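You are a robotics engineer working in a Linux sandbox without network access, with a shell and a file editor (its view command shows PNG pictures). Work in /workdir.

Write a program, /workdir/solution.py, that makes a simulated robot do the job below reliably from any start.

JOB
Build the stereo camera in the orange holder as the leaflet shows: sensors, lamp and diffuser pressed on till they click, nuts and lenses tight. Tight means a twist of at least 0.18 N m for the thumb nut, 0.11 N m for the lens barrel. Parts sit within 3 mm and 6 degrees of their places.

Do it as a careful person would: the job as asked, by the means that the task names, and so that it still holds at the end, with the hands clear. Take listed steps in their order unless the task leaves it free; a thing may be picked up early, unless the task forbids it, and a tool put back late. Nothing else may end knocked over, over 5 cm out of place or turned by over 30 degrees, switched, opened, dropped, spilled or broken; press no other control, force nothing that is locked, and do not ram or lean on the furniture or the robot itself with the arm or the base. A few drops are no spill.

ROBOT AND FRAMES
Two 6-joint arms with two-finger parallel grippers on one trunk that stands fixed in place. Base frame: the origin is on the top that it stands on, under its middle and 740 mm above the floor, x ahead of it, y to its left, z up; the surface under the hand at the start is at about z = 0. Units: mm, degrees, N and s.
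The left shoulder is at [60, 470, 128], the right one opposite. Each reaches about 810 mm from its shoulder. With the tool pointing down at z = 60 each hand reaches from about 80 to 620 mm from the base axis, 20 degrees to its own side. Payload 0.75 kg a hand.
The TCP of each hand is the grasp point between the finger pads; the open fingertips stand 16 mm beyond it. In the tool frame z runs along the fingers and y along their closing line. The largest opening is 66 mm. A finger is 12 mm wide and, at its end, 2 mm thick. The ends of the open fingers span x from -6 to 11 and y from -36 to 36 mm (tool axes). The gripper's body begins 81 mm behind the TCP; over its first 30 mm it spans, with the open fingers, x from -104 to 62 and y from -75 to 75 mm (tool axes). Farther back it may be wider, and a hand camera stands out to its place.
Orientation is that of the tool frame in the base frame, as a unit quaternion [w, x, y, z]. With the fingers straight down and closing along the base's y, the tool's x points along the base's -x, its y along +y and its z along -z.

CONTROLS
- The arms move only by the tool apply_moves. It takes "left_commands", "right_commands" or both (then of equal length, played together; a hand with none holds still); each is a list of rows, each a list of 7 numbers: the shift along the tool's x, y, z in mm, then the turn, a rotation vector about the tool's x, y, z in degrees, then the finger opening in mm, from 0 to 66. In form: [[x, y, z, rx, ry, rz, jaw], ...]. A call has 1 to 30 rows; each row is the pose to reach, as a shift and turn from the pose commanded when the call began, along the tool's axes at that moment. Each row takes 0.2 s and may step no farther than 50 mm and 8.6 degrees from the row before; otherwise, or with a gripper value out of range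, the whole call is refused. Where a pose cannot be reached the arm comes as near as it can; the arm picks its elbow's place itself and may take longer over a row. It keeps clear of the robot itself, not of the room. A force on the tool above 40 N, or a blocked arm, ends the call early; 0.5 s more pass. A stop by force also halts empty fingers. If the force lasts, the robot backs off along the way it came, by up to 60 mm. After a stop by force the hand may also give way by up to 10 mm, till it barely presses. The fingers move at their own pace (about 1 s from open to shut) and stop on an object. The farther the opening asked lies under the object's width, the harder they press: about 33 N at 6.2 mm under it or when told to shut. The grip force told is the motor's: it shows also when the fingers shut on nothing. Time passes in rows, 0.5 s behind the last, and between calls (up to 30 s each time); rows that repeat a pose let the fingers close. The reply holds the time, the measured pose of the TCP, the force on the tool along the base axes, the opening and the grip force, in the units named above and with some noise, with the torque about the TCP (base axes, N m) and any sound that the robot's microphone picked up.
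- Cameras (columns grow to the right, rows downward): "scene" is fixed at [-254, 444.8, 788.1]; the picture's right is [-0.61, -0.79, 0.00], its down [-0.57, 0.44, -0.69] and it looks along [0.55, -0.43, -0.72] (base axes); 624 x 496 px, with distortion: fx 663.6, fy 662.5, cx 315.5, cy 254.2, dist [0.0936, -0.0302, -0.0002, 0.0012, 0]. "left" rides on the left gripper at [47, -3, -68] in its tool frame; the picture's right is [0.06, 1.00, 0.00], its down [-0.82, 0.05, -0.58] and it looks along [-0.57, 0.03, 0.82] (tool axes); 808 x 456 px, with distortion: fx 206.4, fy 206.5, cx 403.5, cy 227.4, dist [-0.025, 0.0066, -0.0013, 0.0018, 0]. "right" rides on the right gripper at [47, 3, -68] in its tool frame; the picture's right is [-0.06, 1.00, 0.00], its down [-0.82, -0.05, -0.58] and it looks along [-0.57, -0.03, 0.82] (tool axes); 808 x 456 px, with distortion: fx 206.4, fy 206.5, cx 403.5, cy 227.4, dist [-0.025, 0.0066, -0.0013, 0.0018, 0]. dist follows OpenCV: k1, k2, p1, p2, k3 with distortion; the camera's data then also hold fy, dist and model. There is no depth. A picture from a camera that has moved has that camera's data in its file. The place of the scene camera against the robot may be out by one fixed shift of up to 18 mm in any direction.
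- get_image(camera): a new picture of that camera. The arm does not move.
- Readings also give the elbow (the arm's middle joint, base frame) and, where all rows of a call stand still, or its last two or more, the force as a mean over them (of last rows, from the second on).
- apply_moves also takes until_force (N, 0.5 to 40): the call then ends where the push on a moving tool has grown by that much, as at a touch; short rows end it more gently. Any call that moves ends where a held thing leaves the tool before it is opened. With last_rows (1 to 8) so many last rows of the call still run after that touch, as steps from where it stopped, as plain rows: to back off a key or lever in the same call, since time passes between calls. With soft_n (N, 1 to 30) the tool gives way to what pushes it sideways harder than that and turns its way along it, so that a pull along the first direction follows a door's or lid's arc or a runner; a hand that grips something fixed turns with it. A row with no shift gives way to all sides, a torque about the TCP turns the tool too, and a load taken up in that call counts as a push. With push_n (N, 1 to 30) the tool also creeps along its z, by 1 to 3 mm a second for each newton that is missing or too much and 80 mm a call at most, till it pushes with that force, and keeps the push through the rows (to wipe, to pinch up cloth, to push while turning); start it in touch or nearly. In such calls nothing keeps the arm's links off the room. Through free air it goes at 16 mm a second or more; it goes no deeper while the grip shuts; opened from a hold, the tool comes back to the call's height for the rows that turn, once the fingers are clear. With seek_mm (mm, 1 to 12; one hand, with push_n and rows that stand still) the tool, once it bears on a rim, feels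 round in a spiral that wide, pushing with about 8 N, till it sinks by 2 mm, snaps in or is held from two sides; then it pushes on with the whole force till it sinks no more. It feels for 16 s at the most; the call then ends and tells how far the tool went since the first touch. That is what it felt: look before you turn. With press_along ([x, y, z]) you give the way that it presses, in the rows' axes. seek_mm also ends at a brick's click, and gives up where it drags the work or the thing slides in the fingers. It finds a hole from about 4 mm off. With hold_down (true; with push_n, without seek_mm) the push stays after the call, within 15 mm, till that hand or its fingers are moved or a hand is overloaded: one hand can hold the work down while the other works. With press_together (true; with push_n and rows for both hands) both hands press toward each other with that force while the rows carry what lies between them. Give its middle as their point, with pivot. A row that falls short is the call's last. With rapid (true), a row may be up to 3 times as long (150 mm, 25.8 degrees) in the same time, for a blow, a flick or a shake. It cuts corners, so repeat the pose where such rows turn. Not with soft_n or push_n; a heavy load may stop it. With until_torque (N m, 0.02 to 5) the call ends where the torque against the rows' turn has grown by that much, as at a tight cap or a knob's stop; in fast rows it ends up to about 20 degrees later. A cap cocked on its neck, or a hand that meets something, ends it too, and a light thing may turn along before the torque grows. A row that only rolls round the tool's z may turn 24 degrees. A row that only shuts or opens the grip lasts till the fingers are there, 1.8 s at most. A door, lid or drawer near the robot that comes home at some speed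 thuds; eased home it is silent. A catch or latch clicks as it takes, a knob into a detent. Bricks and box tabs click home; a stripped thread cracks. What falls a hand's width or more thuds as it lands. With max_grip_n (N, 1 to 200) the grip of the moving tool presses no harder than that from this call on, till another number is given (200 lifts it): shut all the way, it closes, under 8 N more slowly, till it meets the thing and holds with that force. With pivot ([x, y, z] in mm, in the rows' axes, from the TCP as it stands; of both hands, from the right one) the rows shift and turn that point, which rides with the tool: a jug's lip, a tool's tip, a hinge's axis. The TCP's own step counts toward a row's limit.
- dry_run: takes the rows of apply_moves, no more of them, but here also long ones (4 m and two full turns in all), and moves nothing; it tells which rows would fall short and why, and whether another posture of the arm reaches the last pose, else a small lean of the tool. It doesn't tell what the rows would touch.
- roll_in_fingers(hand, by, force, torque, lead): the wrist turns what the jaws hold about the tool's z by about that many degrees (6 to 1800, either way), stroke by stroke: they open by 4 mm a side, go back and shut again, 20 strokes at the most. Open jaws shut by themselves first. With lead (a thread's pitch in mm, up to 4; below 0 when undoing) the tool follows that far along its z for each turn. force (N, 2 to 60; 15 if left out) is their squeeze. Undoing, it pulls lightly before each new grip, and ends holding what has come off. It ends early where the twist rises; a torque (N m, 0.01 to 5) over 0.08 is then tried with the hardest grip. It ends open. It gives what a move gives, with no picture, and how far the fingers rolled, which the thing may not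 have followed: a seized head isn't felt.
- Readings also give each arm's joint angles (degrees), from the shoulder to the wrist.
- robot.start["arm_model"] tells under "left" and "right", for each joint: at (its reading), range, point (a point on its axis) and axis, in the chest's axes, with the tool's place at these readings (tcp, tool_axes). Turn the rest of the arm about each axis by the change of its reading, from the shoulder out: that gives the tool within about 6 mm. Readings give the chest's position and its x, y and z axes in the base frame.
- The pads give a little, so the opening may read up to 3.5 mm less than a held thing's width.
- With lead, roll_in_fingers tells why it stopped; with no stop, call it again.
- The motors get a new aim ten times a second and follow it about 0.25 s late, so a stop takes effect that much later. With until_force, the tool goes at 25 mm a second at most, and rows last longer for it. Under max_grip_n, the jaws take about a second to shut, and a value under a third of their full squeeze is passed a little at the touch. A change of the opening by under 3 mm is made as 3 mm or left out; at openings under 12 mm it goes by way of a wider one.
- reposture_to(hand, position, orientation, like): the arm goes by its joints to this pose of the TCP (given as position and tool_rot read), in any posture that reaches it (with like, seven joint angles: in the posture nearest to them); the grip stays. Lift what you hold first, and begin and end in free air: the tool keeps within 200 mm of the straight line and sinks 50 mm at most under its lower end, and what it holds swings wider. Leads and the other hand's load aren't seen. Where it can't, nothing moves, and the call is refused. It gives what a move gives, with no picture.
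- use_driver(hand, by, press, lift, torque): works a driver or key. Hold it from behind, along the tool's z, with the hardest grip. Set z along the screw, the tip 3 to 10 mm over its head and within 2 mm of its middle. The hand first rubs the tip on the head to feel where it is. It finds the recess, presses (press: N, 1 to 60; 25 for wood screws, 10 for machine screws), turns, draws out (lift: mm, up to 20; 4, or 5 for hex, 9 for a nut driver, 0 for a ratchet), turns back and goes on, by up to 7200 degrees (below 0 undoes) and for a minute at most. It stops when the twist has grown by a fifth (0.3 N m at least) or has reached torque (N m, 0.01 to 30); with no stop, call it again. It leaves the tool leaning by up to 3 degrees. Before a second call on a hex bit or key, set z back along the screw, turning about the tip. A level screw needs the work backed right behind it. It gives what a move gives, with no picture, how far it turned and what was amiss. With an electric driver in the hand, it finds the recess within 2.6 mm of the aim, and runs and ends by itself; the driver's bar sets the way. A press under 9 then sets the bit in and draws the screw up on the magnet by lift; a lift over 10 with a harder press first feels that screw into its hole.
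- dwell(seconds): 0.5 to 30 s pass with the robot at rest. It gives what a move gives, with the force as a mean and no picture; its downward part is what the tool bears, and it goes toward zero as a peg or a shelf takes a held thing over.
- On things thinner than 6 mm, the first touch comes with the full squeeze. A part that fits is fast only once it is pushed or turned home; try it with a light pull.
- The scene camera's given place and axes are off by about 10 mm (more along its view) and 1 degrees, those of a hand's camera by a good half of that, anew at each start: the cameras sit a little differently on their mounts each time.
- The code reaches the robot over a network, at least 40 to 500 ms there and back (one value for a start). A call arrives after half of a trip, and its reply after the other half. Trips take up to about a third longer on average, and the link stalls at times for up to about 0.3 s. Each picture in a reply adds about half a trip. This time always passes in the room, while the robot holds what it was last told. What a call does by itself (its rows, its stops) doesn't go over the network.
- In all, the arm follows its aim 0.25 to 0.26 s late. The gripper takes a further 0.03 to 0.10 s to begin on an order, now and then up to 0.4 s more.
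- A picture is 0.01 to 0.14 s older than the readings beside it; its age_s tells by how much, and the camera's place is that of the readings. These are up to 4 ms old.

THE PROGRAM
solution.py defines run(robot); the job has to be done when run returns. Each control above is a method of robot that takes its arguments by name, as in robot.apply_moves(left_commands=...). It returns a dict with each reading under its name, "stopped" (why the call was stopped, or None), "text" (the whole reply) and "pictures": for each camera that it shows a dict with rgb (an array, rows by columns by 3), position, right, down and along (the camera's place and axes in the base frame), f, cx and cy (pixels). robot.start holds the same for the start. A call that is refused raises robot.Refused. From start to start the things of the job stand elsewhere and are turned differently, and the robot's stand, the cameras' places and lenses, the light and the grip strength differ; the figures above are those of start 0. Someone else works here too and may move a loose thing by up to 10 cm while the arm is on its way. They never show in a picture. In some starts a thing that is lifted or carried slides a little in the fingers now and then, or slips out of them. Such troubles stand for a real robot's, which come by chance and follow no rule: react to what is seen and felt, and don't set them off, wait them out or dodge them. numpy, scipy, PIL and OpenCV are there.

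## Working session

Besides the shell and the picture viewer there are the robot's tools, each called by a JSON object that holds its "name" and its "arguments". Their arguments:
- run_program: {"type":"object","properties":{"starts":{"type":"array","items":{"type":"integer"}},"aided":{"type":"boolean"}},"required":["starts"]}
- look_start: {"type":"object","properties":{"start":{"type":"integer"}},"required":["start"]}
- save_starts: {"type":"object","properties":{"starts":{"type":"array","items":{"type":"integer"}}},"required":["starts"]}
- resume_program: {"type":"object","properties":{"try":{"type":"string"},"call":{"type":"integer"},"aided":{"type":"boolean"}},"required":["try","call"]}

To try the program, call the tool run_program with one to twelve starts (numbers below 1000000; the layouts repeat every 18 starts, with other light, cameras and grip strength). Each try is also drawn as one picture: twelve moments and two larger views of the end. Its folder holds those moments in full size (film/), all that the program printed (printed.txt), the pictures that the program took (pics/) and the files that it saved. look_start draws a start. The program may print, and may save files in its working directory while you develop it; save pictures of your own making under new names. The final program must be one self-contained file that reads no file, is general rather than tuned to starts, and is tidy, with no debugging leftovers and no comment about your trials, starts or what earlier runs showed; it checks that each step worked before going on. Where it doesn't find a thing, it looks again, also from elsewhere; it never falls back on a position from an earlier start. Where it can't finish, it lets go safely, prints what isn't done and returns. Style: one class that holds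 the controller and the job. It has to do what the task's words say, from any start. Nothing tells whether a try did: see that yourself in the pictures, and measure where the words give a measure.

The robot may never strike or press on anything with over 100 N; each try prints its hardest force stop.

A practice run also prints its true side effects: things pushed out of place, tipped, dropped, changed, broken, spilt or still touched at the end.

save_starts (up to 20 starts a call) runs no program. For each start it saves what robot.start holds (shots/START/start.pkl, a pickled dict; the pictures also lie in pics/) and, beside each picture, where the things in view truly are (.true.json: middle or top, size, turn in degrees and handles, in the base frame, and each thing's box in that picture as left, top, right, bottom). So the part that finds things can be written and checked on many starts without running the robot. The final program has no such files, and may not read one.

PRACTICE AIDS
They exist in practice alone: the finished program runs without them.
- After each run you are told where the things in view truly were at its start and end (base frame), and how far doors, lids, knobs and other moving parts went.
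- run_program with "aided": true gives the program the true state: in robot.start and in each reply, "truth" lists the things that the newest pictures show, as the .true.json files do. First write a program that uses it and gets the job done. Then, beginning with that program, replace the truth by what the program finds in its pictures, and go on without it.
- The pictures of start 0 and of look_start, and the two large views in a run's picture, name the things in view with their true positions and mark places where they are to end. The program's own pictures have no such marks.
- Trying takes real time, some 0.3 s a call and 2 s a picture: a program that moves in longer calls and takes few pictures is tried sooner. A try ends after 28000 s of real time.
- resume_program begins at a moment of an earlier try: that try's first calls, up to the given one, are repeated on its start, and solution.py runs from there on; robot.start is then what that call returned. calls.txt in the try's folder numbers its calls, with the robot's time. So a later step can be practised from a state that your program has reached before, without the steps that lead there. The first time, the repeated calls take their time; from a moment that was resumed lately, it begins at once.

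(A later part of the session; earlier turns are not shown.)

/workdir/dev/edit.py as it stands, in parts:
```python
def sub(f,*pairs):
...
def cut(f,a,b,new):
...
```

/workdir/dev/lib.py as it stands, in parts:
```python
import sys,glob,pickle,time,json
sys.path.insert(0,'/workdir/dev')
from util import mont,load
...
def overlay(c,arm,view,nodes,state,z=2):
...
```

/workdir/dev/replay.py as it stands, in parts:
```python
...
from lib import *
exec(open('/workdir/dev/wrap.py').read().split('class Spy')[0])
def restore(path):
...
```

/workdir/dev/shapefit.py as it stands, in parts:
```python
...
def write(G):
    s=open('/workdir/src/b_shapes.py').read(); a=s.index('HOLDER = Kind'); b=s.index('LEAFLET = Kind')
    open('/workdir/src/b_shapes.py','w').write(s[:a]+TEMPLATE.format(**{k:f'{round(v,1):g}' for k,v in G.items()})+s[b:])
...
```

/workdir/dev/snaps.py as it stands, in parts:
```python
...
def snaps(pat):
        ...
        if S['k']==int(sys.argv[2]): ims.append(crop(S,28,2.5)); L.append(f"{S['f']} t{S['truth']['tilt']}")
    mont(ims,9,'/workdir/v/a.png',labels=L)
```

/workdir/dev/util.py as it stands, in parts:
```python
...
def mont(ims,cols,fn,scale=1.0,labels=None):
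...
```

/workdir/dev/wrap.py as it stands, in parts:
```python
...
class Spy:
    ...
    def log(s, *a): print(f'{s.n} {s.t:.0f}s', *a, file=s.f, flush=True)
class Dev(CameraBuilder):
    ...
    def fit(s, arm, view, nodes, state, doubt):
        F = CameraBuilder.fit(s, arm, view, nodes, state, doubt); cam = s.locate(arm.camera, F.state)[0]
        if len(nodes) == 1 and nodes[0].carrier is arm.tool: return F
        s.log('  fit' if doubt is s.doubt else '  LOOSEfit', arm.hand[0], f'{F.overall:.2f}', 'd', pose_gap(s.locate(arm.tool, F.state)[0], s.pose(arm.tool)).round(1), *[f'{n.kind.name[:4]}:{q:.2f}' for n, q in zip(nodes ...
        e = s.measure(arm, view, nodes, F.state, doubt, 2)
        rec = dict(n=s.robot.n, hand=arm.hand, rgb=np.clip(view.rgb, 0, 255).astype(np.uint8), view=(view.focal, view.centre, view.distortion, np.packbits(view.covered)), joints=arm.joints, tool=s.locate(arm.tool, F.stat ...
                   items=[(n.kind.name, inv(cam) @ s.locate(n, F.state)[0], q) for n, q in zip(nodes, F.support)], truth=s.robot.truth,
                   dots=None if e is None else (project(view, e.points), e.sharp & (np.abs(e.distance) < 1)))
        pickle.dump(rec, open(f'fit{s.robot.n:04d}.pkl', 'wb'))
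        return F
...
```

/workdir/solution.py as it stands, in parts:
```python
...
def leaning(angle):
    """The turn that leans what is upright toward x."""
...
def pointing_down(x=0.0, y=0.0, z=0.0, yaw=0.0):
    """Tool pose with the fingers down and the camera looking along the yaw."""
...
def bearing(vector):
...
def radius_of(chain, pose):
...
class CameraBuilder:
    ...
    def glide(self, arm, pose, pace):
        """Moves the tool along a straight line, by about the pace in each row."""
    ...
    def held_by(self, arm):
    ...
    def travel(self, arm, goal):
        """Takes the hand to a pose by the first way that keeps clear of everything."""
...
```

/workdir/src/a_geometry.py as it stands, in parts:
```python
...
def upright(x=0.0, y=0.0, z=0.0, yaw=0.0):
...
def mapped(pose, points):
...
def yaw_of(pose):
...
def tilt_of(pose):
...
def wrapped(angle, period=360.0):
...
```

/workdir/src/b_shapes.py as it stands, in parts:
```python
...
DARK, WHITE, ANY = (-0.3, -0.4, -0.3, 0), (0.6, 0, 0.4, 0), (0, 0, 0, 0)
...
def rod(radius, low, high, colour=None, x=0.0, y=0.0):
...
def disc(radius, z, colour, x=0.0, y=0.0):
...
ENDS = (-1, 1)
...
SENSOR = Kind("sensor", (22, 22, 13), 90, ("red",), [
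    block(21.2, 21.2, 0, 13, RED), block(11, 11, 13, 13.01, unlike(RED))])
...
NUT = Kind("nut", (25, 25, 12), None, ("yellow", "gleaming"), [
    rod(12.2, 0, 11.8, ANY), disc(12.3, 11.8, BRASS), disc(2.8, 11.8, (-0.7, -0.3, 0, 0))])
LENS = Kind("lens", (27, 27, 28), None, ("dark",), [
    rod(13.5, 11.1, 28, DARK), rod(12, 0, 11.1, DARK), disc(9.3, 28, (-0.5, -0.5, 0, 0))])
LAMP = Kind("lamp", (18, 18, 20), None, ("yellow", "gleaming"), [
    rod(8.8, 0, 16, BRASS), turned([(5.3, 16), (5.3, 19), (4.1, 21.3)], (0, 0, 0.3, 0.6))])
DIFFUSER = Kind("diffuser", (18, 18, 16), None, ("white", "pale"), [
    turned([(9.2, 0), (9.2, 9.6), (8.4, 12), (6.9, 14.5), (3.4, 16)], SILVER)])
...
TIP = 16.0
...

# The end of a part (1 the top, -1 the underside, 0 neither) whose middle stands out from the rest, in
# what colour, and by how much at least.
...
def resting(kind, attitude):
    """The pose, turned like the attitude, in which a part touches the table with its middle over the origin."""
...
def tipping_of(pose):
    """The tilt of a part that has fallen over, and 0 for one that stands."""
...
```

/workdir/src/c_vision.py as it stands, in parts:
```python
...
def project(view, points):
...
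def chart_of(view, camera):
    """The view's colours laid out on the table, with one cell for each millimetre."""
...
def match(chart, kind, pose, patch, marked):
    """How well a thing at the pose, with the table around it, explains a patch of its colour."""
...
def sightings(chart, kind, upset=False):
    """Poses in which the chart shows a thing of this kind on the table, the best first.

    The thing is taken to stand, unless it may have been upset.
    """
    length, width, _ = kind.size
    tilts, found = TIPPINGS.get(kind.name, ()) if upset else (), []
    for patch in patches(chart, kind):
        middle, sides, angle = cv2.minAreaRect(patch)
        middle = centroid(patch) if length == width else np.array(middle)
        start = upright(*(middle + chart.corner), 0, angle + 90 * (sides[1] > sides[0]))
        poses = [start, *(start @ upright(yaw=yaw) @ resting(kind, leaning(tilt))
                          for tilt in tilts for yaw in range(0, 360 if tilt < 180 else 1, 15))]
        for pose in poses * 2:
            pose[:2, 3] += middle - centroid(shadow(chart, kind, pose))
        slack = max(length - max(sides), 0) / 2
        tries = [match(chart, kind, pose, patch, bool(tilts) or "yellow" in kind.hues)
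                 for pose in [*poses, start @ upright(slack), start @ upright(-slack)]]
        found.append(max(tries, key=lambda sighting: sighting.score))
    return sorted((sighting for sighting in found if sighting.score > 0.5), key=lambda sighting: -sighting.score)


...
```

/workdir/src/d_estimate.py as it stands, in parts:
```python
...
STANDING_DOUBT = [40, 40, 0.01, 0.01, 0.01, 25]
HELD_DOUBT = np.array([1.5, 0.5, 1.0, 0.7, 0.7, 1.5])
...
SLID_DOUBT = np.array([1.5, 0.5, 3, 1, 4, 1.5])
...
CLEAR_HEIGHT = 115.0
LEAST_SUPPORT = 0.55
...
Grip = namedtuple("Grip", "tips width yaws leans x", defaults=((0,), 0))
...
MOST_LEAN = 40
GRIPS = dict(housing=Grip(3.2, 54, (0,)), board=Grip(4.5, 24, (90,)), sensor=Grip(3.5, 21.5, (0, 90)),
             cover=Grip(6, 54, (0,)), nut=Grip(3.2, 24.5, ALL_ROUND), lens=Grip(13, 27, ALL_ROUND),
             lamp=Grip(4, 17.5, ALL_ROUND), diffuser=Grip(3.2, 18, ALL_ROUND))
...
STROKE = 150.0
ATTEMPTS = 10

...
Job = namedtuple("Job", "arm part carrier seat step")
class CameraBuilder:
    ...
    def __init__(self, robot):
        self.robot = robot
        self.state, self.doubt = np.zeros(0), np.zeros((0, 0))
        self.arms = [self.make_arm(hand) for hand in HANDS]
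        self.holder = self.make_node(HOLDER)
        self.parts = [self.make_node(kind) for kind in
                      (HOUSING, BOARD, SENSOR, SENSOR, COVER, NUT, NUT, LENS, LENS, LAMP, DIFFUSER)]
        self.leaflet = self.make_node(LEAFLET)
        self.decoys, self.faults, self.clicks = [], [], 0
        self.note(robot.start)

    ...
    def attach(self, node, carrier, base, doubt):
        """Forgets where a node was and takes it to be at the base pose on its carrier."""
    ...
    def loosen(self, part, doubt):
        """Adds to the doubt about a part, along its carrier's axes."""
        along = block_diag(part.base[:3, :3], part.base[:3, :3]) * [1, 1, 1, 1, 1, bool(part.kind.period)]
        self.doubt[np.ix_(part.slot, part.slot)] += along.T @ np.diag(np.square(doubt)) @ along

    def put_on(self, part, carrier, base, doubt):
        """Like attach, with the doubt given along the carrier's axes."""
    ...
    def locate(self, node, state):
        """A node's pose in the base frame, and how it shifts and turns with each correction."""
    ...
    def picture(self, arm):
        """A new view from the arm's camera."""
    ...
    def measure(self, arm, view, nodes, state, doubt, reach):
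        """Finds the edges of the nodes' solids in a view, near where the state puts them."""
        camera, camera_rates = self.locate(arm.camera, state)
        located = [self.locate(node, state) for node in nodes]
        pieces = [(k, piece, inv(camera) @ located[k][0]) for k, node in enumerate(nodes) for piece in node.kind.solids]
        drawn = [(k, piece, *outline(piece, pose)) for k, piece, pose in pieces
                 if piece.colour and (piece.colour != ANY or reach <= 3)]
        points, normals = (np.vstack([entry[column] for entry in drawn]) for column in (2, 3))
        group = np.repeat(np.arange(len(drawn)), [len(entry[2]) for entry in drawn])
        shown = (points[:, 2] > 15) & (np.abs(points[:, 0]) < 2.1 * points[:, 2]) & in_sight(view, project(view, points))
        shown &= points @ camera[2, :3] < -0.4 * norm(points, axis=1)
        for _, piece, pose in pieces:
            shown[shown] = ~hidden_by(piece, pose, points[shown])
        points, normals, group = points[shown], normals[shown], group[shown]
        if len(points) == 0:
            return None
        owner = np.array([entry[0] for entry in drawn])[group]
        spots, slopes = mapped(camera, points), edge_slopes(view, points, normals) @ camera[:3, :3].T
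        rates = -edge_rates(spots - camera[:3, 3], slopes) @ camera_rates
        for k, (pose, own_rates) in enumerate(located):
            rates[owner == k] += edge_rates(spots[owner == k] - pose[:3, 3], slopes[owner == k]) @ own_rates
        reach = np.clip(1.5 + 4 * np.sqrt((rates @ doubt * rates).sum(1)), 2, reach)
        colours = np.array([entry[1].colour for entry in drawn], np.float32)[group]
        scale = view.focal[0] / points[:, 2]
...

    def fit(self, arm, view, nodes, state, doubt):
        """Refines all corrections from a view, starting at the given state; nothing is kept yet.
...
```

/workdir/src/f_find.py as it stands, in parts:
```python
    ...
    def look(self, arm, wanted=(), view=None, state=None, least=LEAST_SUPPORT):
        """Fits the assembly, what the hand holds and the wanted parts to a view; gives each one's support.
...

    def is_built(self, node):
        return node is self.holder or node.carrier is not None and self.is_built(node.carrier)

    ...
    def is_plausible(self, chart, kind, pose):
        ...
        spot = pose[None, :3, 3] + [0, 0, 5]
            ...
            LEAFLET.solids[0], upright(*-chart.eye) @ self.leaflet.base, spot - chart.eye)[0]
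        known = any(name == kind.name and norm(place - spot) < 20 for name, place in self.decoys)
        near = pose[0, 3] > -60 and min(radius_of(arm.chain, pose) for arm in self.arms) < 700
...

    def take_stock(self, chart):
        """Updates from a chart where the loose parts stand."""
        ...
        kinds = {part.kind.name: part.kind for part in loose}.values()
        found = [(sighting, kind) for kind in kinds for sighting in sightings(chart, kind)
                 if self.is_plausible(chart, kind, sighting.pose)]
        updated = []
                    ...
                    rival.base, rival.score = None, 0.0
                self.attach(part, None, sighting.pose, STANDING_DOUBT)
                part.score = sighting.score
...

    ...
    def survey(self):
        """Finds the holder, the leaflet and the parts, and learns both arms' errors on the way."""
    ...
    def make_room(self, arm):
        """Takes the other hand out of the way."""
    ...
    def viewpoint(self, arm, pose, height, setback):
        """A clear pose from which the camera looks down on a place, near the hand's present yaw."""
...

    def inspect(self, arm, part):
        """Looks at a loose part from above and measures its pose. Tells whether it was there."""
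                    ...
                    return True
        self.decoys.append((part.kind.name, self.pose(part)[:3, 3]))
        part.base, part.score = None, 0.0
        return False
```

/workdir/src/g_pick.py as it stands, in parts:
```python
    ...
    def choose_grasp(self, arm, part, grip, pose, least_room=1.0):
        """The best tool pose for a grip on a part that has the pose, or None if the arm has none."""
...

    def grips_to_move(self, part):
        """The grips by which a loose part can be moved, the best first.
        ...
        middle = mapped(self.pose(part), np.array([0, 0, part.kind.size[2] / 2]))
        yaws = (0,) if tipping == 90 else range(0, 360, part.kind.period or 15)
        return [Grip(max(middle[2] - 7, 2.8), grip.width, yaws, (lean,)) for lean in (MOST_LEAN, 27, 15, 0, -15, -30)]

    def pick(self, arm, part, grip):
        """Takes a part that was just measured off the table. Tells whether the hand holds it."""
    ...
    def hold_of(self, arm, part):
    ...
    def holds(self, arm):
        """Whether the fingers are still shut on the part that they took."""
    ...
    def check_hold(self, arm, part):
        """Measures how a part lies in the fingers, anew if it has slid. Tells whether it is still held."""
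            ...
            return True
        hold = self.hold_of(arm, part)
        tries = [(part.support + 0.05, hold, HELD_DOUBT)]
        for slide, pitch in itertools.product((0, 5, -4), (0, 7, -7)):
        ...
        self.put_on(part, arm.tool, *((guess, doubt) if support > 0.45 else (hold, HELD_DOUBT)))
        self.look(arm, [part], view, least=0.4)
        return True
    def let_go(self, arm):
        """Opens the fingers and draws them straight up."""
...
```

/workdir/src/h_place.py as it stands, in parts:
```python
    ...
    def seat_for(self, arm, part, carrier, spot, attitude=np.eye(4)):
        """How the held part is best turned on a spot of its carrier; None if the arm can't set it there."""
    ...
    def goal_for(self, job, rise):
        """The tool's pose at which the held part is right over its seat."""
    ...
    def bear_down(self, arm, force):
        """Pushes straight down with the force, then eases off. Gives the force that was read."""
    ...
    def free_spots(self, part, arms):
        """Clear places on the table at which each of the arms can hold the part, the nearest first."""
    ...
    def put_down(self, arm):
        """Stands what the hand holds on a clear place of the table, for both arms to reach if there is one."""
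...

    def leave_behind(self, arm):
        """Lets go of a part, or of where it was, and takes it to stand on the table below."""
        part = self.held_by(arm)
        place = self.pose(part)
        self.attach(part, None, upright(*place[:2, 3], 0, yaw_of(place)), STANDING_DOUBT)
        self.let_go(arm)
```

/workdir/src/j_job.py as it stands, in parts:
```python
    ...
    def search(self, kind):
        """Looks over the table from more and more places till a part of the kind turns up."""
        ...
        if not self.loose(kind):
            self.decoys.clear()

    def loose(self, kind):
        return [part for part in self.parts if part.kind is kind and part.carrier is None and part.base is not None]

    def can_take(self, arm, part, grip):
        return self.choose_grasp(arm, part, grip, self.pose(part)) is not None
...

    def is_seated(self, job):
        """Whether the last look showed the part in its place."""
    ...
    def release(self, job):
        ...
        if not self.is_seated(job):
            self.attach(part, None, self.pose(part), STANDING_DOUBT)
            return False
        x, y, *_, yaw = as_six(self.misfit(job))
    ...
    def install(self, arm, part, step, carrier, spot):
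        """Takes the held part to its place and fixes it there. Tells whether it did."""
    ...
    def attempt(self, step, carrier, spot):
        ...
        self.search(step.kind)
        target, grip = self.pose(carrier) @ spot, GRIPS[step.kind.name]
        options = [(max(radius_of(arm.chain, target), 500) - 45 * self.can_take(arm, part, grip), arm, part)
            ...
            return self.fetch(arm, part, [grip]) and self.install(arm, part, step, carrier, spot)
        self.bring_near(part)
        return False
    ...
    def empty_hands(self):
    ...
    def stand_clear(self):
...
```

```bash
cd /workdir; cat > /tmp/e6.py <<'EOF'
import sys; sys.path.insert(0,'/workdir/dev')
from edit import *
sub('c_vision.py','''        tries = [match(chart, kind, pose, patch, bool(tilts) or "yellow" in kind.hues)
                 for pose in [*poses, start @ upright(slack), start @ upright(-slack)]]
        found.append(max(tries, key=lambda sighting: sighting.score))
''','''        poses += [start @ upright(slack * end) for end in ENDS if length > width]
        found += [match(chart, kind, pose, patch, bool(tilts) or "yellow" in kind.hues) for pose in poses]
''','''        for pose in poses * 2:
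''','''        for pose in poses + poses:
''','range(0, 360 if tilt < 180 else 1, 15)','range(0, 360 if tilt < 180 else 1, 30 if kind.period else 15)')
sub('b_shapes.py','''# The end of a part (1''','''# What more there is to see of a part that has fallen over.
UNDERSIDES = dict(nut=[rod(12.25, -0.05, 11.85, (0, 0, -1, 0)), disc(2.8, -0.1, (-0.7, -0.3, 0, 0))],
                  lens=[disc(12.3, 8.3, ANY), disc(12.3, 10.6, ANY), disc(8.6, -0.05, DARK)],
                  diffuser=[disc(5.6, -0.05, DARK)])

# The end of a part (1''')
sub('d_estimate.py','''        pieces = [(k, piece, inv(camera) @ located[k][0]) for k, node in enumerate(nodes) for piece in node.kind.solids]
''','''        pieces = [(k, piece, inv(camera) @ located[k][0]) for k, node in enumerate(nodes)
                  for piece in node.kind.solids + UNDERSIDES.get(node.kind.name, []) * bool(tipping_of(located[k][0]))]
''')
EOF
python3 /tmp/e6.py; cd dev; cat > t4.py <<'EOF'
from snaps import *
ims=[];L=[];bad=0;badd=0
for S in snaps('034*'):
    if S['k']>1 or S['f'] in('0:084','0:086'): continue
    c,arm,p,v=S['c'],S['arm'],S['p'],S['v']
    c.look(arm,view=v)
    ch=chart_of(v,c.pose(arm.camera)); t=np.array(S['truth']['centre'][:2]); t0=time.time(); R=[]
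    for s in [s for s in sightings(ch,p.kind,True) if norm(s.pose[:2,3]-t)<25][:40]:
        c.put_on(p,None,s.pose,STANDING_DOUBT); F=c.fit(arm,v,[p],c.state,c.doubt); q=c.locate(p,F.state)[0]
        dy=wrapped(yaw_of(q)-S['yaw']) if 45<tilt_of(q)<150 else 0
        R.append((s.score+F.support[0],s.score,F.support[0],round(tilt_of(q)),dy,overlay(c,arm,v,[p],F.state,4) if len(sys.argv)>1 else None))
    R.sort(key=lambda r:-r[0]); seen=set(); out=[]
    T=S['truth']['tilt']; T=0 if p.kind is NUT and T>150 else T
    for r in R:
        key=(r[3],abs(r[4])>90 and p.kind is not NUT)
        if key in seen: continue
        seen.add(key); out.append(f"t{r[3]}/{r[4]:.0f}:{r[1]:.2f}+{r[2]:.2f}")
        if len(sys.argv)>1 and p.kind.name in sys.argv[1] and abs(r[3]-T)<25 and not key[1] and S['k']==0:
            u=(project(v,mapped(inv(c.pose(arm.camera)),np.array(S['truth']['centre'],float)))*4).astype(int); ims.append(r[5][u[1]-90:u[1]+90,u[0]-90:u[0]+90]); L.append(S['f'])
    ok=abs(R[0][3]-T)<25; okd=abs(R[0][4])<90 or p.kind is NUT; bad+=not ok; badd+=ok and not okd
    print('!!' if not ok else '  ' if okd else ' ?',S['f'],p.kind.name,T,S['k'],*out[:3],f'{time.time()-t0:.1f}')
print(bad,badd)
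if ims: mont(ims,7,'/workdir/v/a.png',labels=L)
EOF
python3 t4.py nut,lens,diffuser,lamp
```

```text
   0:034 nut 90 0 t90/0:0.88+0.78 t0/0:0.63+0.44 2.2
   0:037 nut 90 1 t90/-180:0.81+1.00 t0/0:0.81+0.56 1.7
   0:057 nut 0 0 t0/0:0.94+0.88 t90/-139:0.80+0.47 1.6
   0:059 nut 0 1 t0/0:0.97+0.87 t90/62:0.77+0.50 1.0
   2:061 lamp 90 0 t90/-0:0.83+0.70 t90/-178:0.83+0.63 1.3
   2:064 lamp 90 1 t90/0:0.85+0.96 t90/-179:0.85+0.73 1.2
   2:087 diffuser 180 0 t180/0:0.88+1.00 t0/0:0.68+1.00 t117/33:0.82+0.61 1.2
!! 2:089 diffuser 180 1 t0/0:0.85+0.97 t180/0:0.80+0.98 t117/-6:0.82+0.72 1.2
   2:107 diffuser 180 0 t180/0:0.90+1.00 t0/0:0.65+0.94 t117/153:0.82+0.65 1.2
   2:109 diffuser 180 1 t180/0:0.88+1.00 t0/0:0.74+1.00 t117/6:0.78+0.78 1.2
   2:127 diffuser 117 0 t117/4:0.89+1.00 t116/1:0.86+1.00 t114/10:0.83+1.00 1.3
!! 2:129 diffuser 117 1 t0/0:0.90+1.00 t117/8:0.87+1.00 t115/11:0.83+1.00 0.8
   2:146 diffuser 180 0 t180/0:0.90+1.00 t0/0:0.66+0.94 t117/-163:0.76+0.64 1.4
   2:148 diffuser 180 1 t180/0:0.88+1.00 t117/173:0.79+0.75 t0/0:0.64+0.87 0.8
   2:171 sensor 90 0 t90/-1:0.77+0.95 t90/179:0.77+0.67 t180/0:0.66+0.55 0.4
   2:173 sensor 90 1 t90/-0:0.78+1.00 t90/179:0.55+0.70 t180/0:0.68+0.50 0.3
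   2:192 sensor 180 0 t180/0:0.84+0.83 t90/0:0.79+0.52 t0/0:0.63+0.65 0.4
   2:194 sensor 180 1 t180/0:0.84+1.00 t90/0:0.77+0.69 t0/0:0.64+0.73 0.4
   2:210 sensor 90 0 t90/-0:0.83+1.00 t90/180:0.83+0.70 t180/0:0.64+0.60 0.3
   2:212 sensor 90 1 t90/-4:0.77+1.00 t90/176:0.77+0.72 t180/0:0.59+0.43 0.4
   3:032 diffuser 180 0 t180/0:0.89+1.00 t0/0:0.68+0.88 t117/-15:0.84+0.57 1.5
   3:034 diffuser 180 1 t180/0:0.88+1.00 t0/0:0.78+0.92 t116/12:0.79+0.70 1.3
   3:052 diffuser 180 0 t180/0:0.89+1.00 t116/-109:0.82+0.63 t116/47:0.83+0.61 1.3
   3:054 diffuser 180 1 t180/0:0.85+1.00 t0/0:0.79+0.92 t117/153:0.79+0.78 1.3
   3:073 diffuser 117 0 t117/3:0.87+0.86 t116/0:0.87+0.86 t0/0:0.87+0.81 1.4
   3:076 diffuser 117 1 t117/7:0.85+1.00 t115/10:0.84+1.00 t116/0:0.83+1.00 1.4
   3:093 diffuser 180 0 t180/0:0.88+1.00 t0/0:0.65+1.00 t117/-24:0.80+0.62 1.3
!! 3:096 diffuser 180 1 t0/0:0.87+0.79 t117/-142:0.79+0.80 t180/0:0.80+0.77 1.3
   3:116 sensor 90 0 t90/2:0.68+0.98 t90/-179:0.68+0.77 t180/0:0.59+0.57 0.2
   3:118 sensor 90 1 t90/-4:0.67+0.98 t90/177:0.67+0.73 t180/0:0.59+0.60 0.2
   3:139 sensor 180 0 t180/0:0.85+1.00 t90/1:0.84+1.00 t90/-180:0.72+0.72 0.4
   3:141 sensor 180 1 t180/0:0.81+1.00 t90/-1:0.90+0.81 t0/0:0.61+0.70 0.4
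 ? 3:163 sensor 90 0 t90/-179:0.67+0.79 t90/4:0.67+0.67 t180/0:0.57+0.43 0.3
 ? 3:165 sensor 90 1 t90/-178:0.65+0.93 t90/1:0.65+0.73 t180/0:0.59+0.57 0.3
   3:188 sensor 0 0 t0/0:0.88+1.00 t90/0:0.85+1.00 t90/-179:0.73+0.77 0.4
!! 3:190 sensor 0 1 t90/-1:0.90+0.95 t0/0:0.85+0.98 t180/0:0.55+1.00 0.4
   3:212 nut 90 0 t90/-0:0.78+0.94 1.6
   3:214 nut 90 1 t90/-1:0.80+0.81 t0/0:0.63+0.17 1.6
   3:231 nut 0 0 t0/0:0.94+0.95 t90/-7:0.76+0.45 1.5
   3:233 nut 0 1 t0/0:0.92+0.87 t90/94:0.87+0.67 1.6
   3:251 nut 90 0 t90/179:0.82+1.00 t0/0:0.52+0.54 1.5
   3:253 nut 90 1 t90/177:0.81+0.71 t0/0:0.66+0.29 1.6
   3:272 nut 0 0 t0/0:0.95+0.94 t90/175:0.76+0.40 1.6
   3:274 nut 0 1 t0/0:0.91+0.87 t90/-81:0.86+0.69 1.5
 ? 9:034 sensor 90 0 t90/-180:0.69+0.88 t90/-1:0.69+0.65 t180/0:0.55+0.40 0.3
 ? 9:036 sensor 90 1 t90/-177:0.70+1.00 t180/0:0.69+0.90 t90/-0:0.80+0.78 0.3
   9:055 sensor 162 0 t180/0:0.83+1.00 t90/90:0.81+0.74 t0/0:0.63+0.73 0.4
   9:058 sensor 162 1 t180/0:0.83+1.00 t90/-179:0.85+0.81 t0/0:0.62+0.70 0.4
 ? 9:076 sensor 90 0 t90/180:0.73+1.00 t90/-0:0.73+0.78 t180/0:0.56+0.60 0.3
 ? 9:079 sensor 90 1 t90/178:0.73+0.90 t90/-2:0.73+0.77 t180/0:0.55+0.48 0.3
   9:095 sensor 0 0 t0/0:0.91+1.00 t180/0:0.59+1.00 t90/-90:0.77+0.76 0.4
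   9:098 sensor 0 1 t0/0:0.89+1.00 t90/1:0.87+0.81 t180/0:0.58+1.00 0.4
   9:121 nut 90 0 t90/1:0.80+0.96 1.7
   9:123 nut 90 1 t90/1:0.81+0.85 1.5
   9:140 nut 0 0 t0/0:0.96+0.91 t90/-35:0.78+0.49 1.7
   9:142 nut 0 1 t0/0:0.93+0.87 t90/-67:0.74+0.45 1.0
   9:168 lens 90 0 t90/-0:0.83+0.79 t90/-179:0.83+0.50 t180/0:0.73+0.47 1.2
   9:170 lens 90 1 t90/-0:0.79+0.81 t90/179:0.84+0.56 t180/0:0.72+0.39 0.9
   9:190 lens 180 0 t180/0:0.85+0.81 t0/0:0.61+0.72 t90/-116:0.72+0.52 1.1
   9:192 lens 180 1 t180/0:0.81+0.78 t90/174:0.74+0.60 t0/0:0.60+0.69 1.1
   9:210 lens 90 0 t90/-0:0.80+0.78 t90/-171:0.79+0.49 t180/0:0.73+0.43 1.1
   9:212 lens 90 1 t90/-0:0.81+0.78 t90/-179:0.82+0.45 t180/0:0.74+0.43 1.0
   9:232 lens 0 0 t0/0:0.85+0.99 t90/-133:0.72+0.45 t90/50:0.71+0.46 1.1
   9:234 lens 0 1 t0/0:0.84+0.92 t90/-2:0.74+0.52 t90/-159:0.68+0.57 1.0
4 6
```

View /workdir/v/a.png

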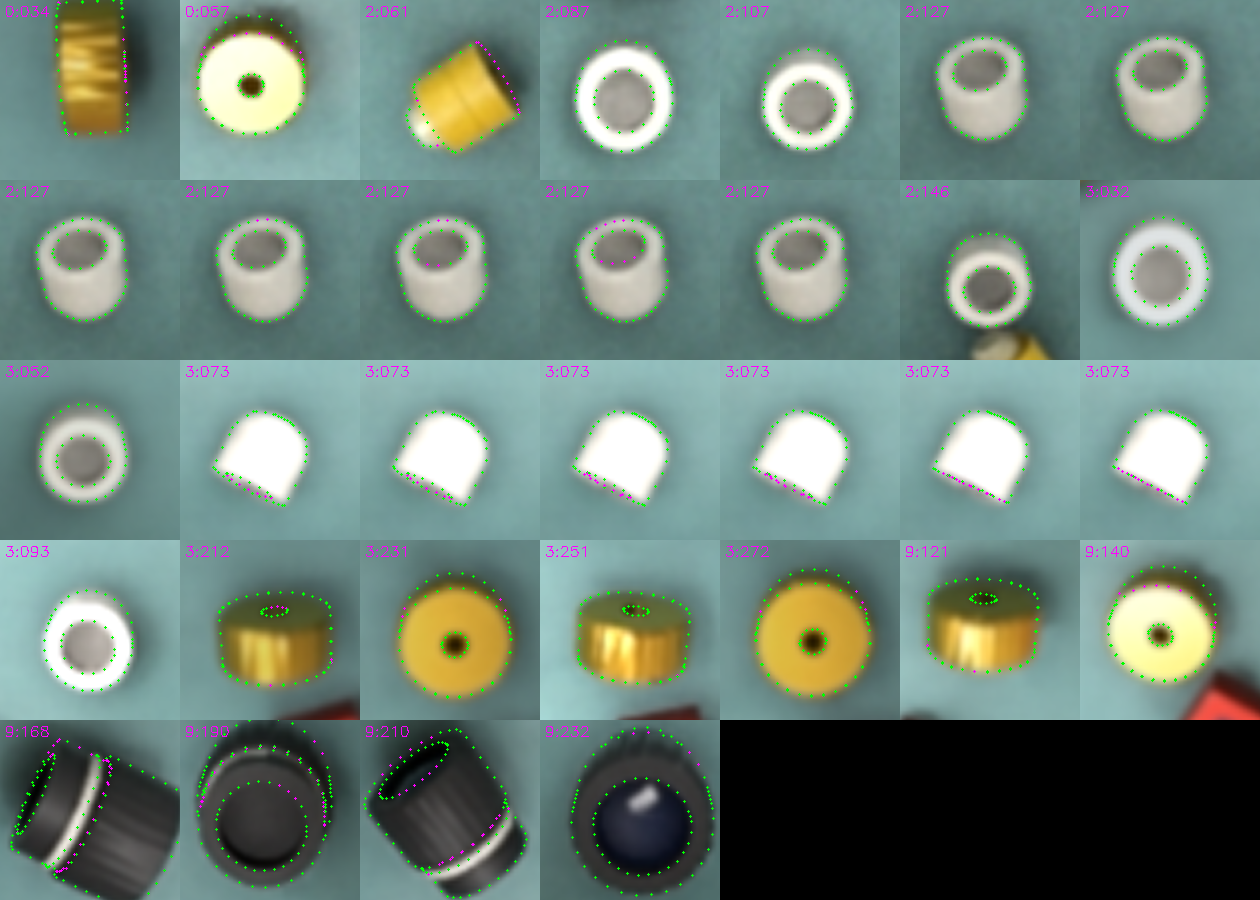

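```bash
cd /workdir; cat > /tmp/e7.py <<'EOF'
import sys; sys.path.insert(0,'/workdir/dev')
from edit import *
sub('b_shapes.py','disc(12.3, 8.3, ANY), disc(12.3, 10.6, ANY)','disc(12.3, 8.1, ANY), disc(12.3, 10, ANY)')
sub('d_estimate.py',' * [1, 1, 1, 1, 1, bool(part.kind.period)]','','ATTEMPTS = 10','ATTEMPTS = 14',
 'self.decoys, self.faults, self.clicks = [], [], 0','self.decoys, self.upset, self.faults, self.clicks = [], set(), [], 0')
sub('f_find.py','''    def is_built(self, node):''','''    def try_guesses(self, arm, view, part, guesses, doubt):
        """Puts a part at the guess at its pose whose own merit and support in a view add up best; gives that sum."""
        sums = []
        for merit, guess in guesses:
            self.put_on(part, part.carrier, guess, doubt)
            sums.append(merit + self.fit(arm, view, [part], self.state, self.doubt).support[0])
        self.put_on(part, part.carrier, guesses[np.argmax(sums)][1], doubt)
        return max(sums)

    def is_built(self, node):''',
 'norm(place - spot) < 20','norm((place - spot[0])[:2]) < 20',
 'for sighting in sightings(chart, kind)\n','for sighting in sightings(chart, kind, kind.name in self.upset)\n',
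 'self.attach(part, None, sighting.pose, STANDING_DOUBT)','self.put_on(part, None, sighting.pose, STANDING_DOUBT)')
cut('f_find.py','    def inspect','        self.decoys.append','''    def guesses_at(self, part, chart, lying):
        """Poses, each with a merit, in which a sighted part may rest. One that lies rather keeps its direction."""
        here = self.pose(part)
        guesses = [(-0.002 * twist, here @ upright(yaw=twist)) for twist in ((0, 30, 60) if part.kind is SENSOR else (0,))]
        if part.kind.name in self.upset:
            guesses += [(score + 0.4 * min(pose[:2, 2] @ lying, 0), pose) for score, _, pose in sightings(chart, part.kind, True)
                        if norm((pose - here)[:2, 3]) < 30]
        return guesses

    def inspect(self, arm, part):
        """Looks at a loose part from above and measures its pose. Tells whether it was there."""
        low, lying = 170 if part.kind.size[0] > 50 else CLEAR_HEIGHT, self.pose(part)[:2, 2]
        for height, setback in ((low, -35 if part.kind.name in self.upset else 15), (low + 40, 80)):
            goal = self.viewpoint(arm, self.pose(part), height, setback)
            if goal is None or not self.travel(arm, goal):
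                continue
            view = self.picture(arm)
            chart, part.score = chart_of(view, self.pose(arm.camera)), 0.0
            self.take_stock(chart)
            if part.base is None:
                return False
            self.try_guesses(arm, view, part, self.guesses_at(part, chart, lying), STANDING_DOUBT)
            if self.look(arm, [part], view, least=LEAST_SUPPORT if part.score else 0.8):
                return True
''')
cut('g_pick.py','        hold = self.hold_of(arm, part)\n        tries','        self.look(arm, [part], view, least=0.4)','''        hold, needed = self.hold_of(arm, part), max(part.support + 0.05, 0.45)
        guesses = [(-0.003 * k, upright(z=slide + TIP) @ leaning(pitch) @ upright(z=-TIP) @ hold)
                   for k, (slide, pitch) in enumerate(itertools.product((0, 5, -4), (0, 7, -7)))]
        if self.try_guesses(arm, view, part, guesses, SLID_DOUBT) < needed:
            self.put_on(part, arm.tool, hold, HELD_DOUBT)
''')
sub('g_pick.py','''    def grips_to_move(self, part):''','''    def grips_to_install(self, part):
        return [] if tipping_of(self.pose(part)) else [GRIPS[part.kind.name]]

    def grips_to_move(self, part):''','tipping == 90','tipping < 150','(MOST_LEAN, 27, 15, 0, -15, -30)','(MOST_LEAN, 32, 20, 0, -20)')
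cut('h_place.py','    def leave_behind',None,'''    def leave_behind(self, arm):
        """Lets go of a part, or of where it was, and takes it to rest on the table below."""
        part = self.held_by(arm)
        place = self.pose(part)
        yaw = bearing(place[:2, 2]) if tipping_of(place) else yaw_of(place)
        self.put_on(part, None, upright(*place[:2, 3], 0, yaw) @ resting(part.kind, leaning(tipping_of(place))), STANDING_DOUBT)
        if not self.holds(arm):
            self.upset.add(part.kind.name)
        self.let_go(arm)
''')
cut('j_job.py','    def can_take','    def is_seated','''    def first_grip(self, arm, part, grips):
        """The first of the grips by which the arm can take a loose part, or None."""
        return next((grip for grip in grips if self.choose_grasp(arm, part, grip, self.pose(part)) is not None), None)

    def fetch(self, arm, part, grips_for):
        """Measures a loose part and takes it by the first of its grips that will do. Tells whether it did."""
        self.make_room(arm)
        arm.jaw = 66
        grip = self.inspect(arm, part) and self.first_grip(arm, part, grips_for(part))
        return bool(grip) and self.pick(arm, part, grip)

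    def bring_near(self, part):
        """Moves a part to where both arms can take it straight from above, and toward standing if it has tipped."""
        arms = sorted(self.arms, key=lambda arm: radius_of(arm.chain, self.pose(part)))
        arm = next((arm for grip in self.grips_to_move(part) for arm in arms if self.first_grip(arm, part, [grip])), arms[0])
        if self.fetch(arm, part, self.grips_to_move):
            self.put_down(arm)

''')
cut('j_job.py','        target, grip = ','        self.bring_near(part)','''        target = self.pose(carrier) @ spot
        options = [(arm, part, bool(self.first_grip(arm, part, self.grips_to_install(part))))
                   for arm, part in itertools.product(self.arms, self.loose(step.kind))
                   if self.choose_grasp(arm, part, GRIPS[step.kind.name], target) is not None]
        if not options:
            return False
        radii = [radius_of(arm.chain, target) for arm, *_ in options]
        arm, part, ready = options[np.argmin([max(radius, 500) + 0.01 * radius - 45 * option[2]
                                              for radius, option in zip(radii, options)])]
        if ready:
            return self.fetch(arm, part, self.grips_to_install) and self.install(arm, part, step, carrier, spot)
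''')
sub('j_job.py','''            self.decoys.clear()
''','''            self.decoys.clear()
            self.upset.add(kind.name)
''','''            self.attach(part, None, self.pose(part), STANDING_DOUBT)
            return False''','''            self.put_on(part, None, self.pose(part), STANDING_DOUBT)
            self.upset.add(part.kind.name)
            return False''')
sub('dev/wrap.py',"if len(nodes) == 1 and nodes[0].carrier is arm.tool: return F","if sys._getframe(1).f_code.co_name == 'try_guesses': return F",
 "s.log('  fit' if doubt is s.doubt else '  LOOSEfit',","if doubt is not s.doubt and F.overall <= max(s.overall + 0.08, 0.65): return F\n        s.overall = F.overall\n        s.log('  fit' if doubt is s.doubt else '  LOOSEfit',")
EOF
python3 /tmp/e7.py; cat > dev/exp25.py <<'EOF'
class Tip(Dev):
    def put_tipped(s, arm):
        part = s.held_by(arm)
        attitude = max((pointing_down() @ leaning(lean) @ s.hold_of(arm, part) for lean in range(-MOST_LEAN, MOST_LEAN + 1)), key=tilt_of)
        attitude = resting(part.kind, attitude)
        for spot in s.free_spots(part, s.arms):
            job = Job(arm, part, None, s.seat_for(arm, part, None, spot, attitude), None)
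            if job.seat is not None and s.travel(arm, s.goal_for(job, 35)) or not s.holds(arm): break
        s.check_hold(arm, part)
        s.glide(arm, s.goal_for(job, -1.5), pace=4); s.bear_down(arm, 4)
        s.leave_behind(arm); s.upset.add(part.kind.name)
    def leave_behind(s, arm):
        p = s.pose(s.held_by(arm)); s.log('PUT tilt', round(tilt_of(p)), 'tool', round(180 - tilt_of(s.pose(arm.tool))), 'at', p[:3, 3].round()); Dev.leave_behind(s, arm)
    def inspect(s, arm, part):
        r = Dev.inspect(s, arm, part)
        if r:
            p = s.pose(part); t = min([t for t in s.robot.truth if part.kind.name in t['name']], key=lambda t: norm(np.array(t['centre'][:2]) - p[:2, 3]))
            s.log('SEEN', part.kind.name, round(tilt_of(p)), 'yaw', round(yaw_of(p)), 'true', t['tilt'], t['centre'])
        else: s.log('SEEN not', part.kind.name)
        return r
def run(robot):
    import traceback
    c = Tip(robot)
    try:
        c.survey()
        start = int(os.getcwd().split('start')[-1])
        kinds = [NUT, LENS, LAMP, DIFFUSER, SENSOR]
        for kind in (kinds + kinds)[start % 5 * 1:][:3]:
            c.search(kind)
            part = min(c.loose(kind), key=lambda p: abs(min(radius_of(a.chain, c.pose(p)) for a in c.arms) - 380))
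            def grips_for(part):
                if tipping_of(c.pose(part)) == 0: return [Grip(11 if kind is LENS else 3, GRIPS[kind.name].width, GRIPS[kind.name].yaws, (l, -l)) for l in (40, 30)]
                return [g._replace(leans=(-g.leans[0],)) for g in c.grips_to_move(part)]
            for k in range(1 + (kind in (LENS, SENSOR) and start % 2)):
                arms = sorted(c.arms, key=lambda arm: radius_of(arm.chain, c.pose(part)))
                arm = next((arm for grip in grips_for(part) for arm in arms if c.first_grip(arm, part, [grip])), arms[0])
                if c.fetch(arm, part, grips_for): c.put_tipped(arm)
            if part.base is None: continue
            c.put_on(part, None, upright(*c.pose(part)[:2, 3]), STANDING_DOUBT); c.log('RECOVER', kind.name)
            for k in range(6):
                c.empty_hands()
                if part.base is None: c.log('LOST'); break
                if not tipping_of(c.pose(part)):
                    arm = min(c.arms, key=lambda arm: radius_of(arm.chain, c.pose(part))); c.make_room(arm); arm.jaw = 66
                    if c.inspect(arm, part) and not tipping_of(c.pose(part)): c.log('STANDS after', k); break
                if part.base is not None: c.bring_near(part)
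        c.stand_clear(); c.log('END')
    except Exception: c.log('CRASH', traceback.format_exc()[-1500:]); print('DEV CRASH')
EOF
./build.sh dev/wrap.py dev/exp25.py; grep -n "can_take\|attach_to_hand\|loosen_hold\|inset" solution.py
```

```text
(no output)
```

{"name": "run_program", "arguments": {"starts": [0,2,3,9,1,13], "aided": true}}

```text
start 0: the program ran to its end; ended at 410 s after 139 calls; force stops 0; side effects: none; picture: runs/035_start0/film.png
truly, at the start (base frame, mm): camera housing middle [132.0, 188.0, 24.0], turned -130.0 degrees; camera board middle [311.0, 212.0, 8.0], turned -56.0 degrees; camera cover middle [376.0, -246.0, 15.0], turned -85.0 degrees; image sensor middle [412.0, 130.0, 7.0], turned 37.0 degrees; thumb nut middle [227.0, -75.0, 6.0], turned -1.0 degrees; lens barrel middle [178.0, -365.0, 14.0], turned 51.0 degrees; image sensor middle [462.0, 266.0, 7.0], turned 33.0 degrees; thumb nut middle [227.0, -468.0, 6.0], turned -120.0 degrees; lens barrel middle [415.0, -78.0, 14.0], turned -175.0 degrees; fill lamp middle [462.0, -1.0, 11.0], turned 164.0 degrees; lamp diffuser middle [206.0, -128.0, 8.0], turned -179.0 degrees; camera leaflet middle [589.0, -20.0, 133.0], turned -90.0 degrees
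truly, at the end (base frame, mm): camera housing middle [132.0, 188.0, 24.0], turned -130.0 degrees; camera board middle [311.0, 212.0, 8.0], turned -56.0 degrees; camera cover middle [376.0, -246.0, 15.0], turned -85.0 degrees; image sensor middle [412.0, 130.0, 7.0], turned 37.0 degrees; thumb nut middle [241.0, -51.0, 6.0], turned -23.0 degrees; lens barrel middle [178.0, -365.0, 14.0], turned 51.0 degrees; image sensor middle [462.0, 266.0, 7.0], turned 33.0 degrees; thumb nut middle [227.0, -468.0, 6.0], turned -120.0 degrees; lens barrel middle [253.0, -2.0, 14.0], turned -180.0 degrees; fill lamp middle [168.0, -45.0, 11.0], turned -169.0 degrees; lamp diffuser middle [206.0, -128.0, 8.0], turned -179.0 degrees

start 2: the program ran to its end; ended at 365 s after 143 calls; force stops 0; side effects: none; picture: runs/035_start2/film.png
truly, at the start (base frame, mm): camera housing middle [101.0, 276.0, 24.0], turned -92.0 degrees; camera board middle [448.0, 355.0, 8.0], turned 4.0 degrees; camera cover middle [403.0, -389.0, 15.0], turned 142.0 degrees; image sensor middle [259.0, 91.0, 7.0], turned -145.0 degrees; thumb nut middle [130.0, -203.0, 6.0], turned 159.0 degrees; lens barrel middle [172.0, -97.0, 14.0], turned -87.0 degrees; image sensor middle [374.0, 163.0, 7.0], turned 77.0 degrees; thumb nut middle [165.0, -152.0, 6.0], turned -119.0 degrees; lens barrel middle [251.0, 12.0, 14.0], turned 91.0 degrees; fill lamp middle [378.0, -214.0, 11.0], turned -160.0 degrees; lamp diffuser middle [268.0, -323.0, 8.0], turned -180.0 degrees; camera leaflet middle [571.0, -40.0, 133.0], turned -90.0 degrees
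truly, at the end (base frame, mm): camera housing middle [101.0, 276.0, 24.0], turned -92.0 degrees; camera board middle [448.0, 355.0, 8.0], turned 4.0 degrees; camera cover middle [403.0, -389.0, 15.0], turned 142.0 degrees; image sensor middle [161.0, -43.0, 7.0], turned -180.0 degrees; thumb nut middle [130.0, -203.0, 6.0], turned 159.0 degrees; lens barrel middle [172.0, -97.0, 14.0], turned -87.0 degrees; image sensor middle [374.0, 163.0, 7.0], turned 77.0 degrees; thumb nut middle [165.0, -152.0, 6.0], turned -119.0 degrees; lens barrel middle [251.0, 12.0, 14.0], turned 91.0 degrees; fill lamp middle [179.0, 3.0, 11.0], turned 154.0 degrees; lamp diffuser middle [206.0, 1.0, 9.0], turned 90.0 degrees

start 3: the program ran to its end; ended at 358 s after 142 calls; force stops 0; side effects: none; picture: runs/035_start3/film.png
truly, at the start (base frame, mm): camera housing middle [200.0, 130.0, 24.0], turned 120.0 degrees; camera board middle [407.0, 347.0, 8.0], turned 76.0 degrees; camera cover middle [568.0, -343.0, 15.0], turned 161.0 degrees; image sensor middle [309.0, -12.0, 7.0], turned -111.0 degrees; thumb nut middle [195.0, -48.0, 6.0], turned 89.0 degrees; lens barrel middle [390.0, -172.0, 14.0], turned 3.0 degrees; image sensor middle [557.0, 274.0, 7.0], turned -71.0 degrees; thumb nut middle [332.0, -137.0, 6.0], turned -129.0 degrees; lens barrel middle [155.0, -314.0, 14.0], turned -89.0 degrees; fill lamp middle [315.0, -404.0, 11.0], turned 146.0 degrees; lamp diffuser middle [361.0, -287.0, 8.0], turned 33.0 degrees; camera leaflet middle [639.0, -20.0, 133.0], turned -90.0 degrees
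truly, at the end (base frame, mm): camera housing middle [200.0, 130.0, 24.0], turned 120.0 degrees; camera board middle [407.0, 347.0, 8.0], turned 76.0 degrees; camera cover middle [568.0, -343.0, 15.0], turned 161.0 degrees; image sensor middle [179.0, 0.0, 7.0], turned 0.0 degrees; thumb nut middle [195.0, -48.0, 6.0], turned 89.0 degrees; lens barrel middle [390.0, -172.0, 14.0], turned 3.0 degrees; image sensor middle [557.0, 274.0, 7.0], turned -71.0 degrees; thumb nut middle [268.0, 3.0, 6.0], turned -60.0 degrees; lens barrel middle [155.0, -314.0, 14.0], turned -89.0 degrees; fill lamp middle [315.0, -404.0, 11.0], turned 146.0 degrees; lamp diffuser middle [361.0, -287.0, 8.0], turned 33.0 degrees

start 9: the program ran to its end; ended at 565 s after 223 calls; force stops 0; side effects: none; picture: runs/035_start9/film.png
truly, at the start (base frame, mm): camera housing middle [322.0, 379.0, 24.0], turned -61.0 degrees; camera board middle [51.0, 205.0, 8.0], turned 54.0 degrees; camera cover middle [274.0, -191.0, 15.0], turned -123.0 degrees; image sensor middle [470.0, 519.0, 7.0], turned 128.0 degrees; thumb nut middle [47.0, -162.0, 6.0], turned -163.0 degrees; lens barrel middle [113.0, -89.0, 14.0], turned -174.0 degrees; image sensor middle [219.0, 166.0, 7.0], turned -111.0 degrees; thumb nut middle [179.0, 51.0, 6.0], turned -178.0 degrees; lens barrel middle [232.0, 92.0, 14.0], turned 90.0 degrees; fill lamp middle [124.0, 80.0, 11.0], turned -35.0 degrees; lamp diffuser middle [145.0, -257.0, 8.0], turned -153.0 degrees; camera leaflet middle [539.0, 130.0, 133.0], turned -90.0 degrees
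truly, at the end (base frame, mm):

start 1: the program ran to its end; ended at 368 s after 144 calls; force stops 0; side effects: none; picture: runs/035_start1/film.png
truly, at the start (base frame, mm): camera housing middle [47.0, 264.0, 24.0], turned -12.0 degrees; camera board middle [339.0, 405.0, 8.0], turned -62.0 degrees; camera cover middle [477.0, -189.0, 15.0], turned 112.0 degrees; image sensor middle [510.0, 521.0, 7.0], turned 117.0 degrees; thumb nut middle [275.0, 280.0, 6.0], turned 168.0 degrees; lens barrel middle [259.0, -265.0, 14.0], turned -164.0 degrees; image sensor middle [277.0, 192.0, 7.0], turned -141.0 degrees; thumb nut middle [247.0, 87.0, 6.0], turned -35.0 degrees; lens barrel middle [155.0, 132.0, 14.0], turned -11.0 degrees; fill lamp middle [237.0, -108.0, 11.0], turned -178.0 degrees; lamp diffuser middle [229.0, -26.0, 8.0], turned 26.0 degrees; camera leaflet middle [534.0, 234.0, 133.0], turned -94.0 degrees
truly, at the end (base frame, mm): camera housing middle [47.0, 264.0, 24.0], turned -12.0 degrees; camera board middle [339.0, 405.0, 8.0], turned -62.0 degrees; camera cover middle [477.0, -189.0, 15.0], turned 112.0 degrees; image sensor middle [510.0, 521.0, 7.0], turned 117.0 degrees; thumb nut middle [275.0, 280.0, 6.0], turned 168.0 degrees; lens barrel middle [259.0, -265.0, 14.0], turned -164.0 degrees; image sensor middle [277.0, 192.0, 7.0], turned -141.0 degrees; thumb nut middle [247.0, 87.0, 6.0], turned -35.0 degrees; lens barrel middle [173.0, 4.0, 14.0], turned 179.0 degrees; fill lamp middle [221.0, 17.0, 11.0], turned -40.0 degrees; lamp diffuser middle [221.0, -32.0, 9.0], turned 151.0 degrees; camera leaflet middle [534.0, 234.0, 133.0], turned -94.0 degrees

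start 13: the program ran to its end; ended at 430 s after 156 calls; force stops 0; side effects: none; picture: runs/035_start13/film.png
truly, at the start (base frame, mm): camera housing middle [477.0, 365.0, 24.0], turned 36.0 degrees; camera board middle [153.0, 69.0, 8.0], turned 40.0 degrees; camera cover middle [344.0, -206.0, 15.0], turned 83.0 degrees; image sensor middle [106.0, 276.0, 7.0], turned -146.0 degrees; thumb nut middle [407.0, -353.0, 6.0], turned -169.0 degrees; lens barrel middle [80.0, -120.0, 14.0], turned 66.0 degrees; image sensor middle [180.0, 188.0, 7.0], turned -175.0 degrees; thumb nut middle [357.0, 7.0, 6.0], turned -80.0 degrees; lens barrel middle [423.0, -265.0, 14.0], turned 3.0 degrees; fill lamp middle [201.0, -275.0, 11.0], turned 72.0 degrees; lamp diffuser middle [202.0, -101.0, 8.0], turned 82.0 degrees; camera leaflet middle [529.0, 33.0, 133.0], turned -94.0 degrees
truly, at the end (base frame, mm): camera housing middle [477.0, 365.0, 24.0], turned 36.0 degrees; camera board middle [153.0, 69.0, 8.0], turned 40.0 degrees; camera cover middle [344.0, -206.0, 15.0], turned 83.0 degrees; image sensor middle [106.0, 276.0, 7.0], turned -146.0 degrees; thumb nut middle [208.0, 1.0, 6.0], turned -41.0 degrees; lens barrel middle [80.0, -120.0, 14.0], turned 66.0 degrees; image sensor middle [163.0, -44.0, 7.0], turned 91.0 degrees; thumb nut middle [357.0, 7.0, 6.0], turned -80.0 degrees; lens barrel middle [423.0, -265.0, 14.0], turned 3.0 degrees; fill lamp middle [201.0, -275.0, 11.0], turned 72.0 degrees; lamp diffuser middle [175.0, 4.0, 9.0], turned 157.0 degrees
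```

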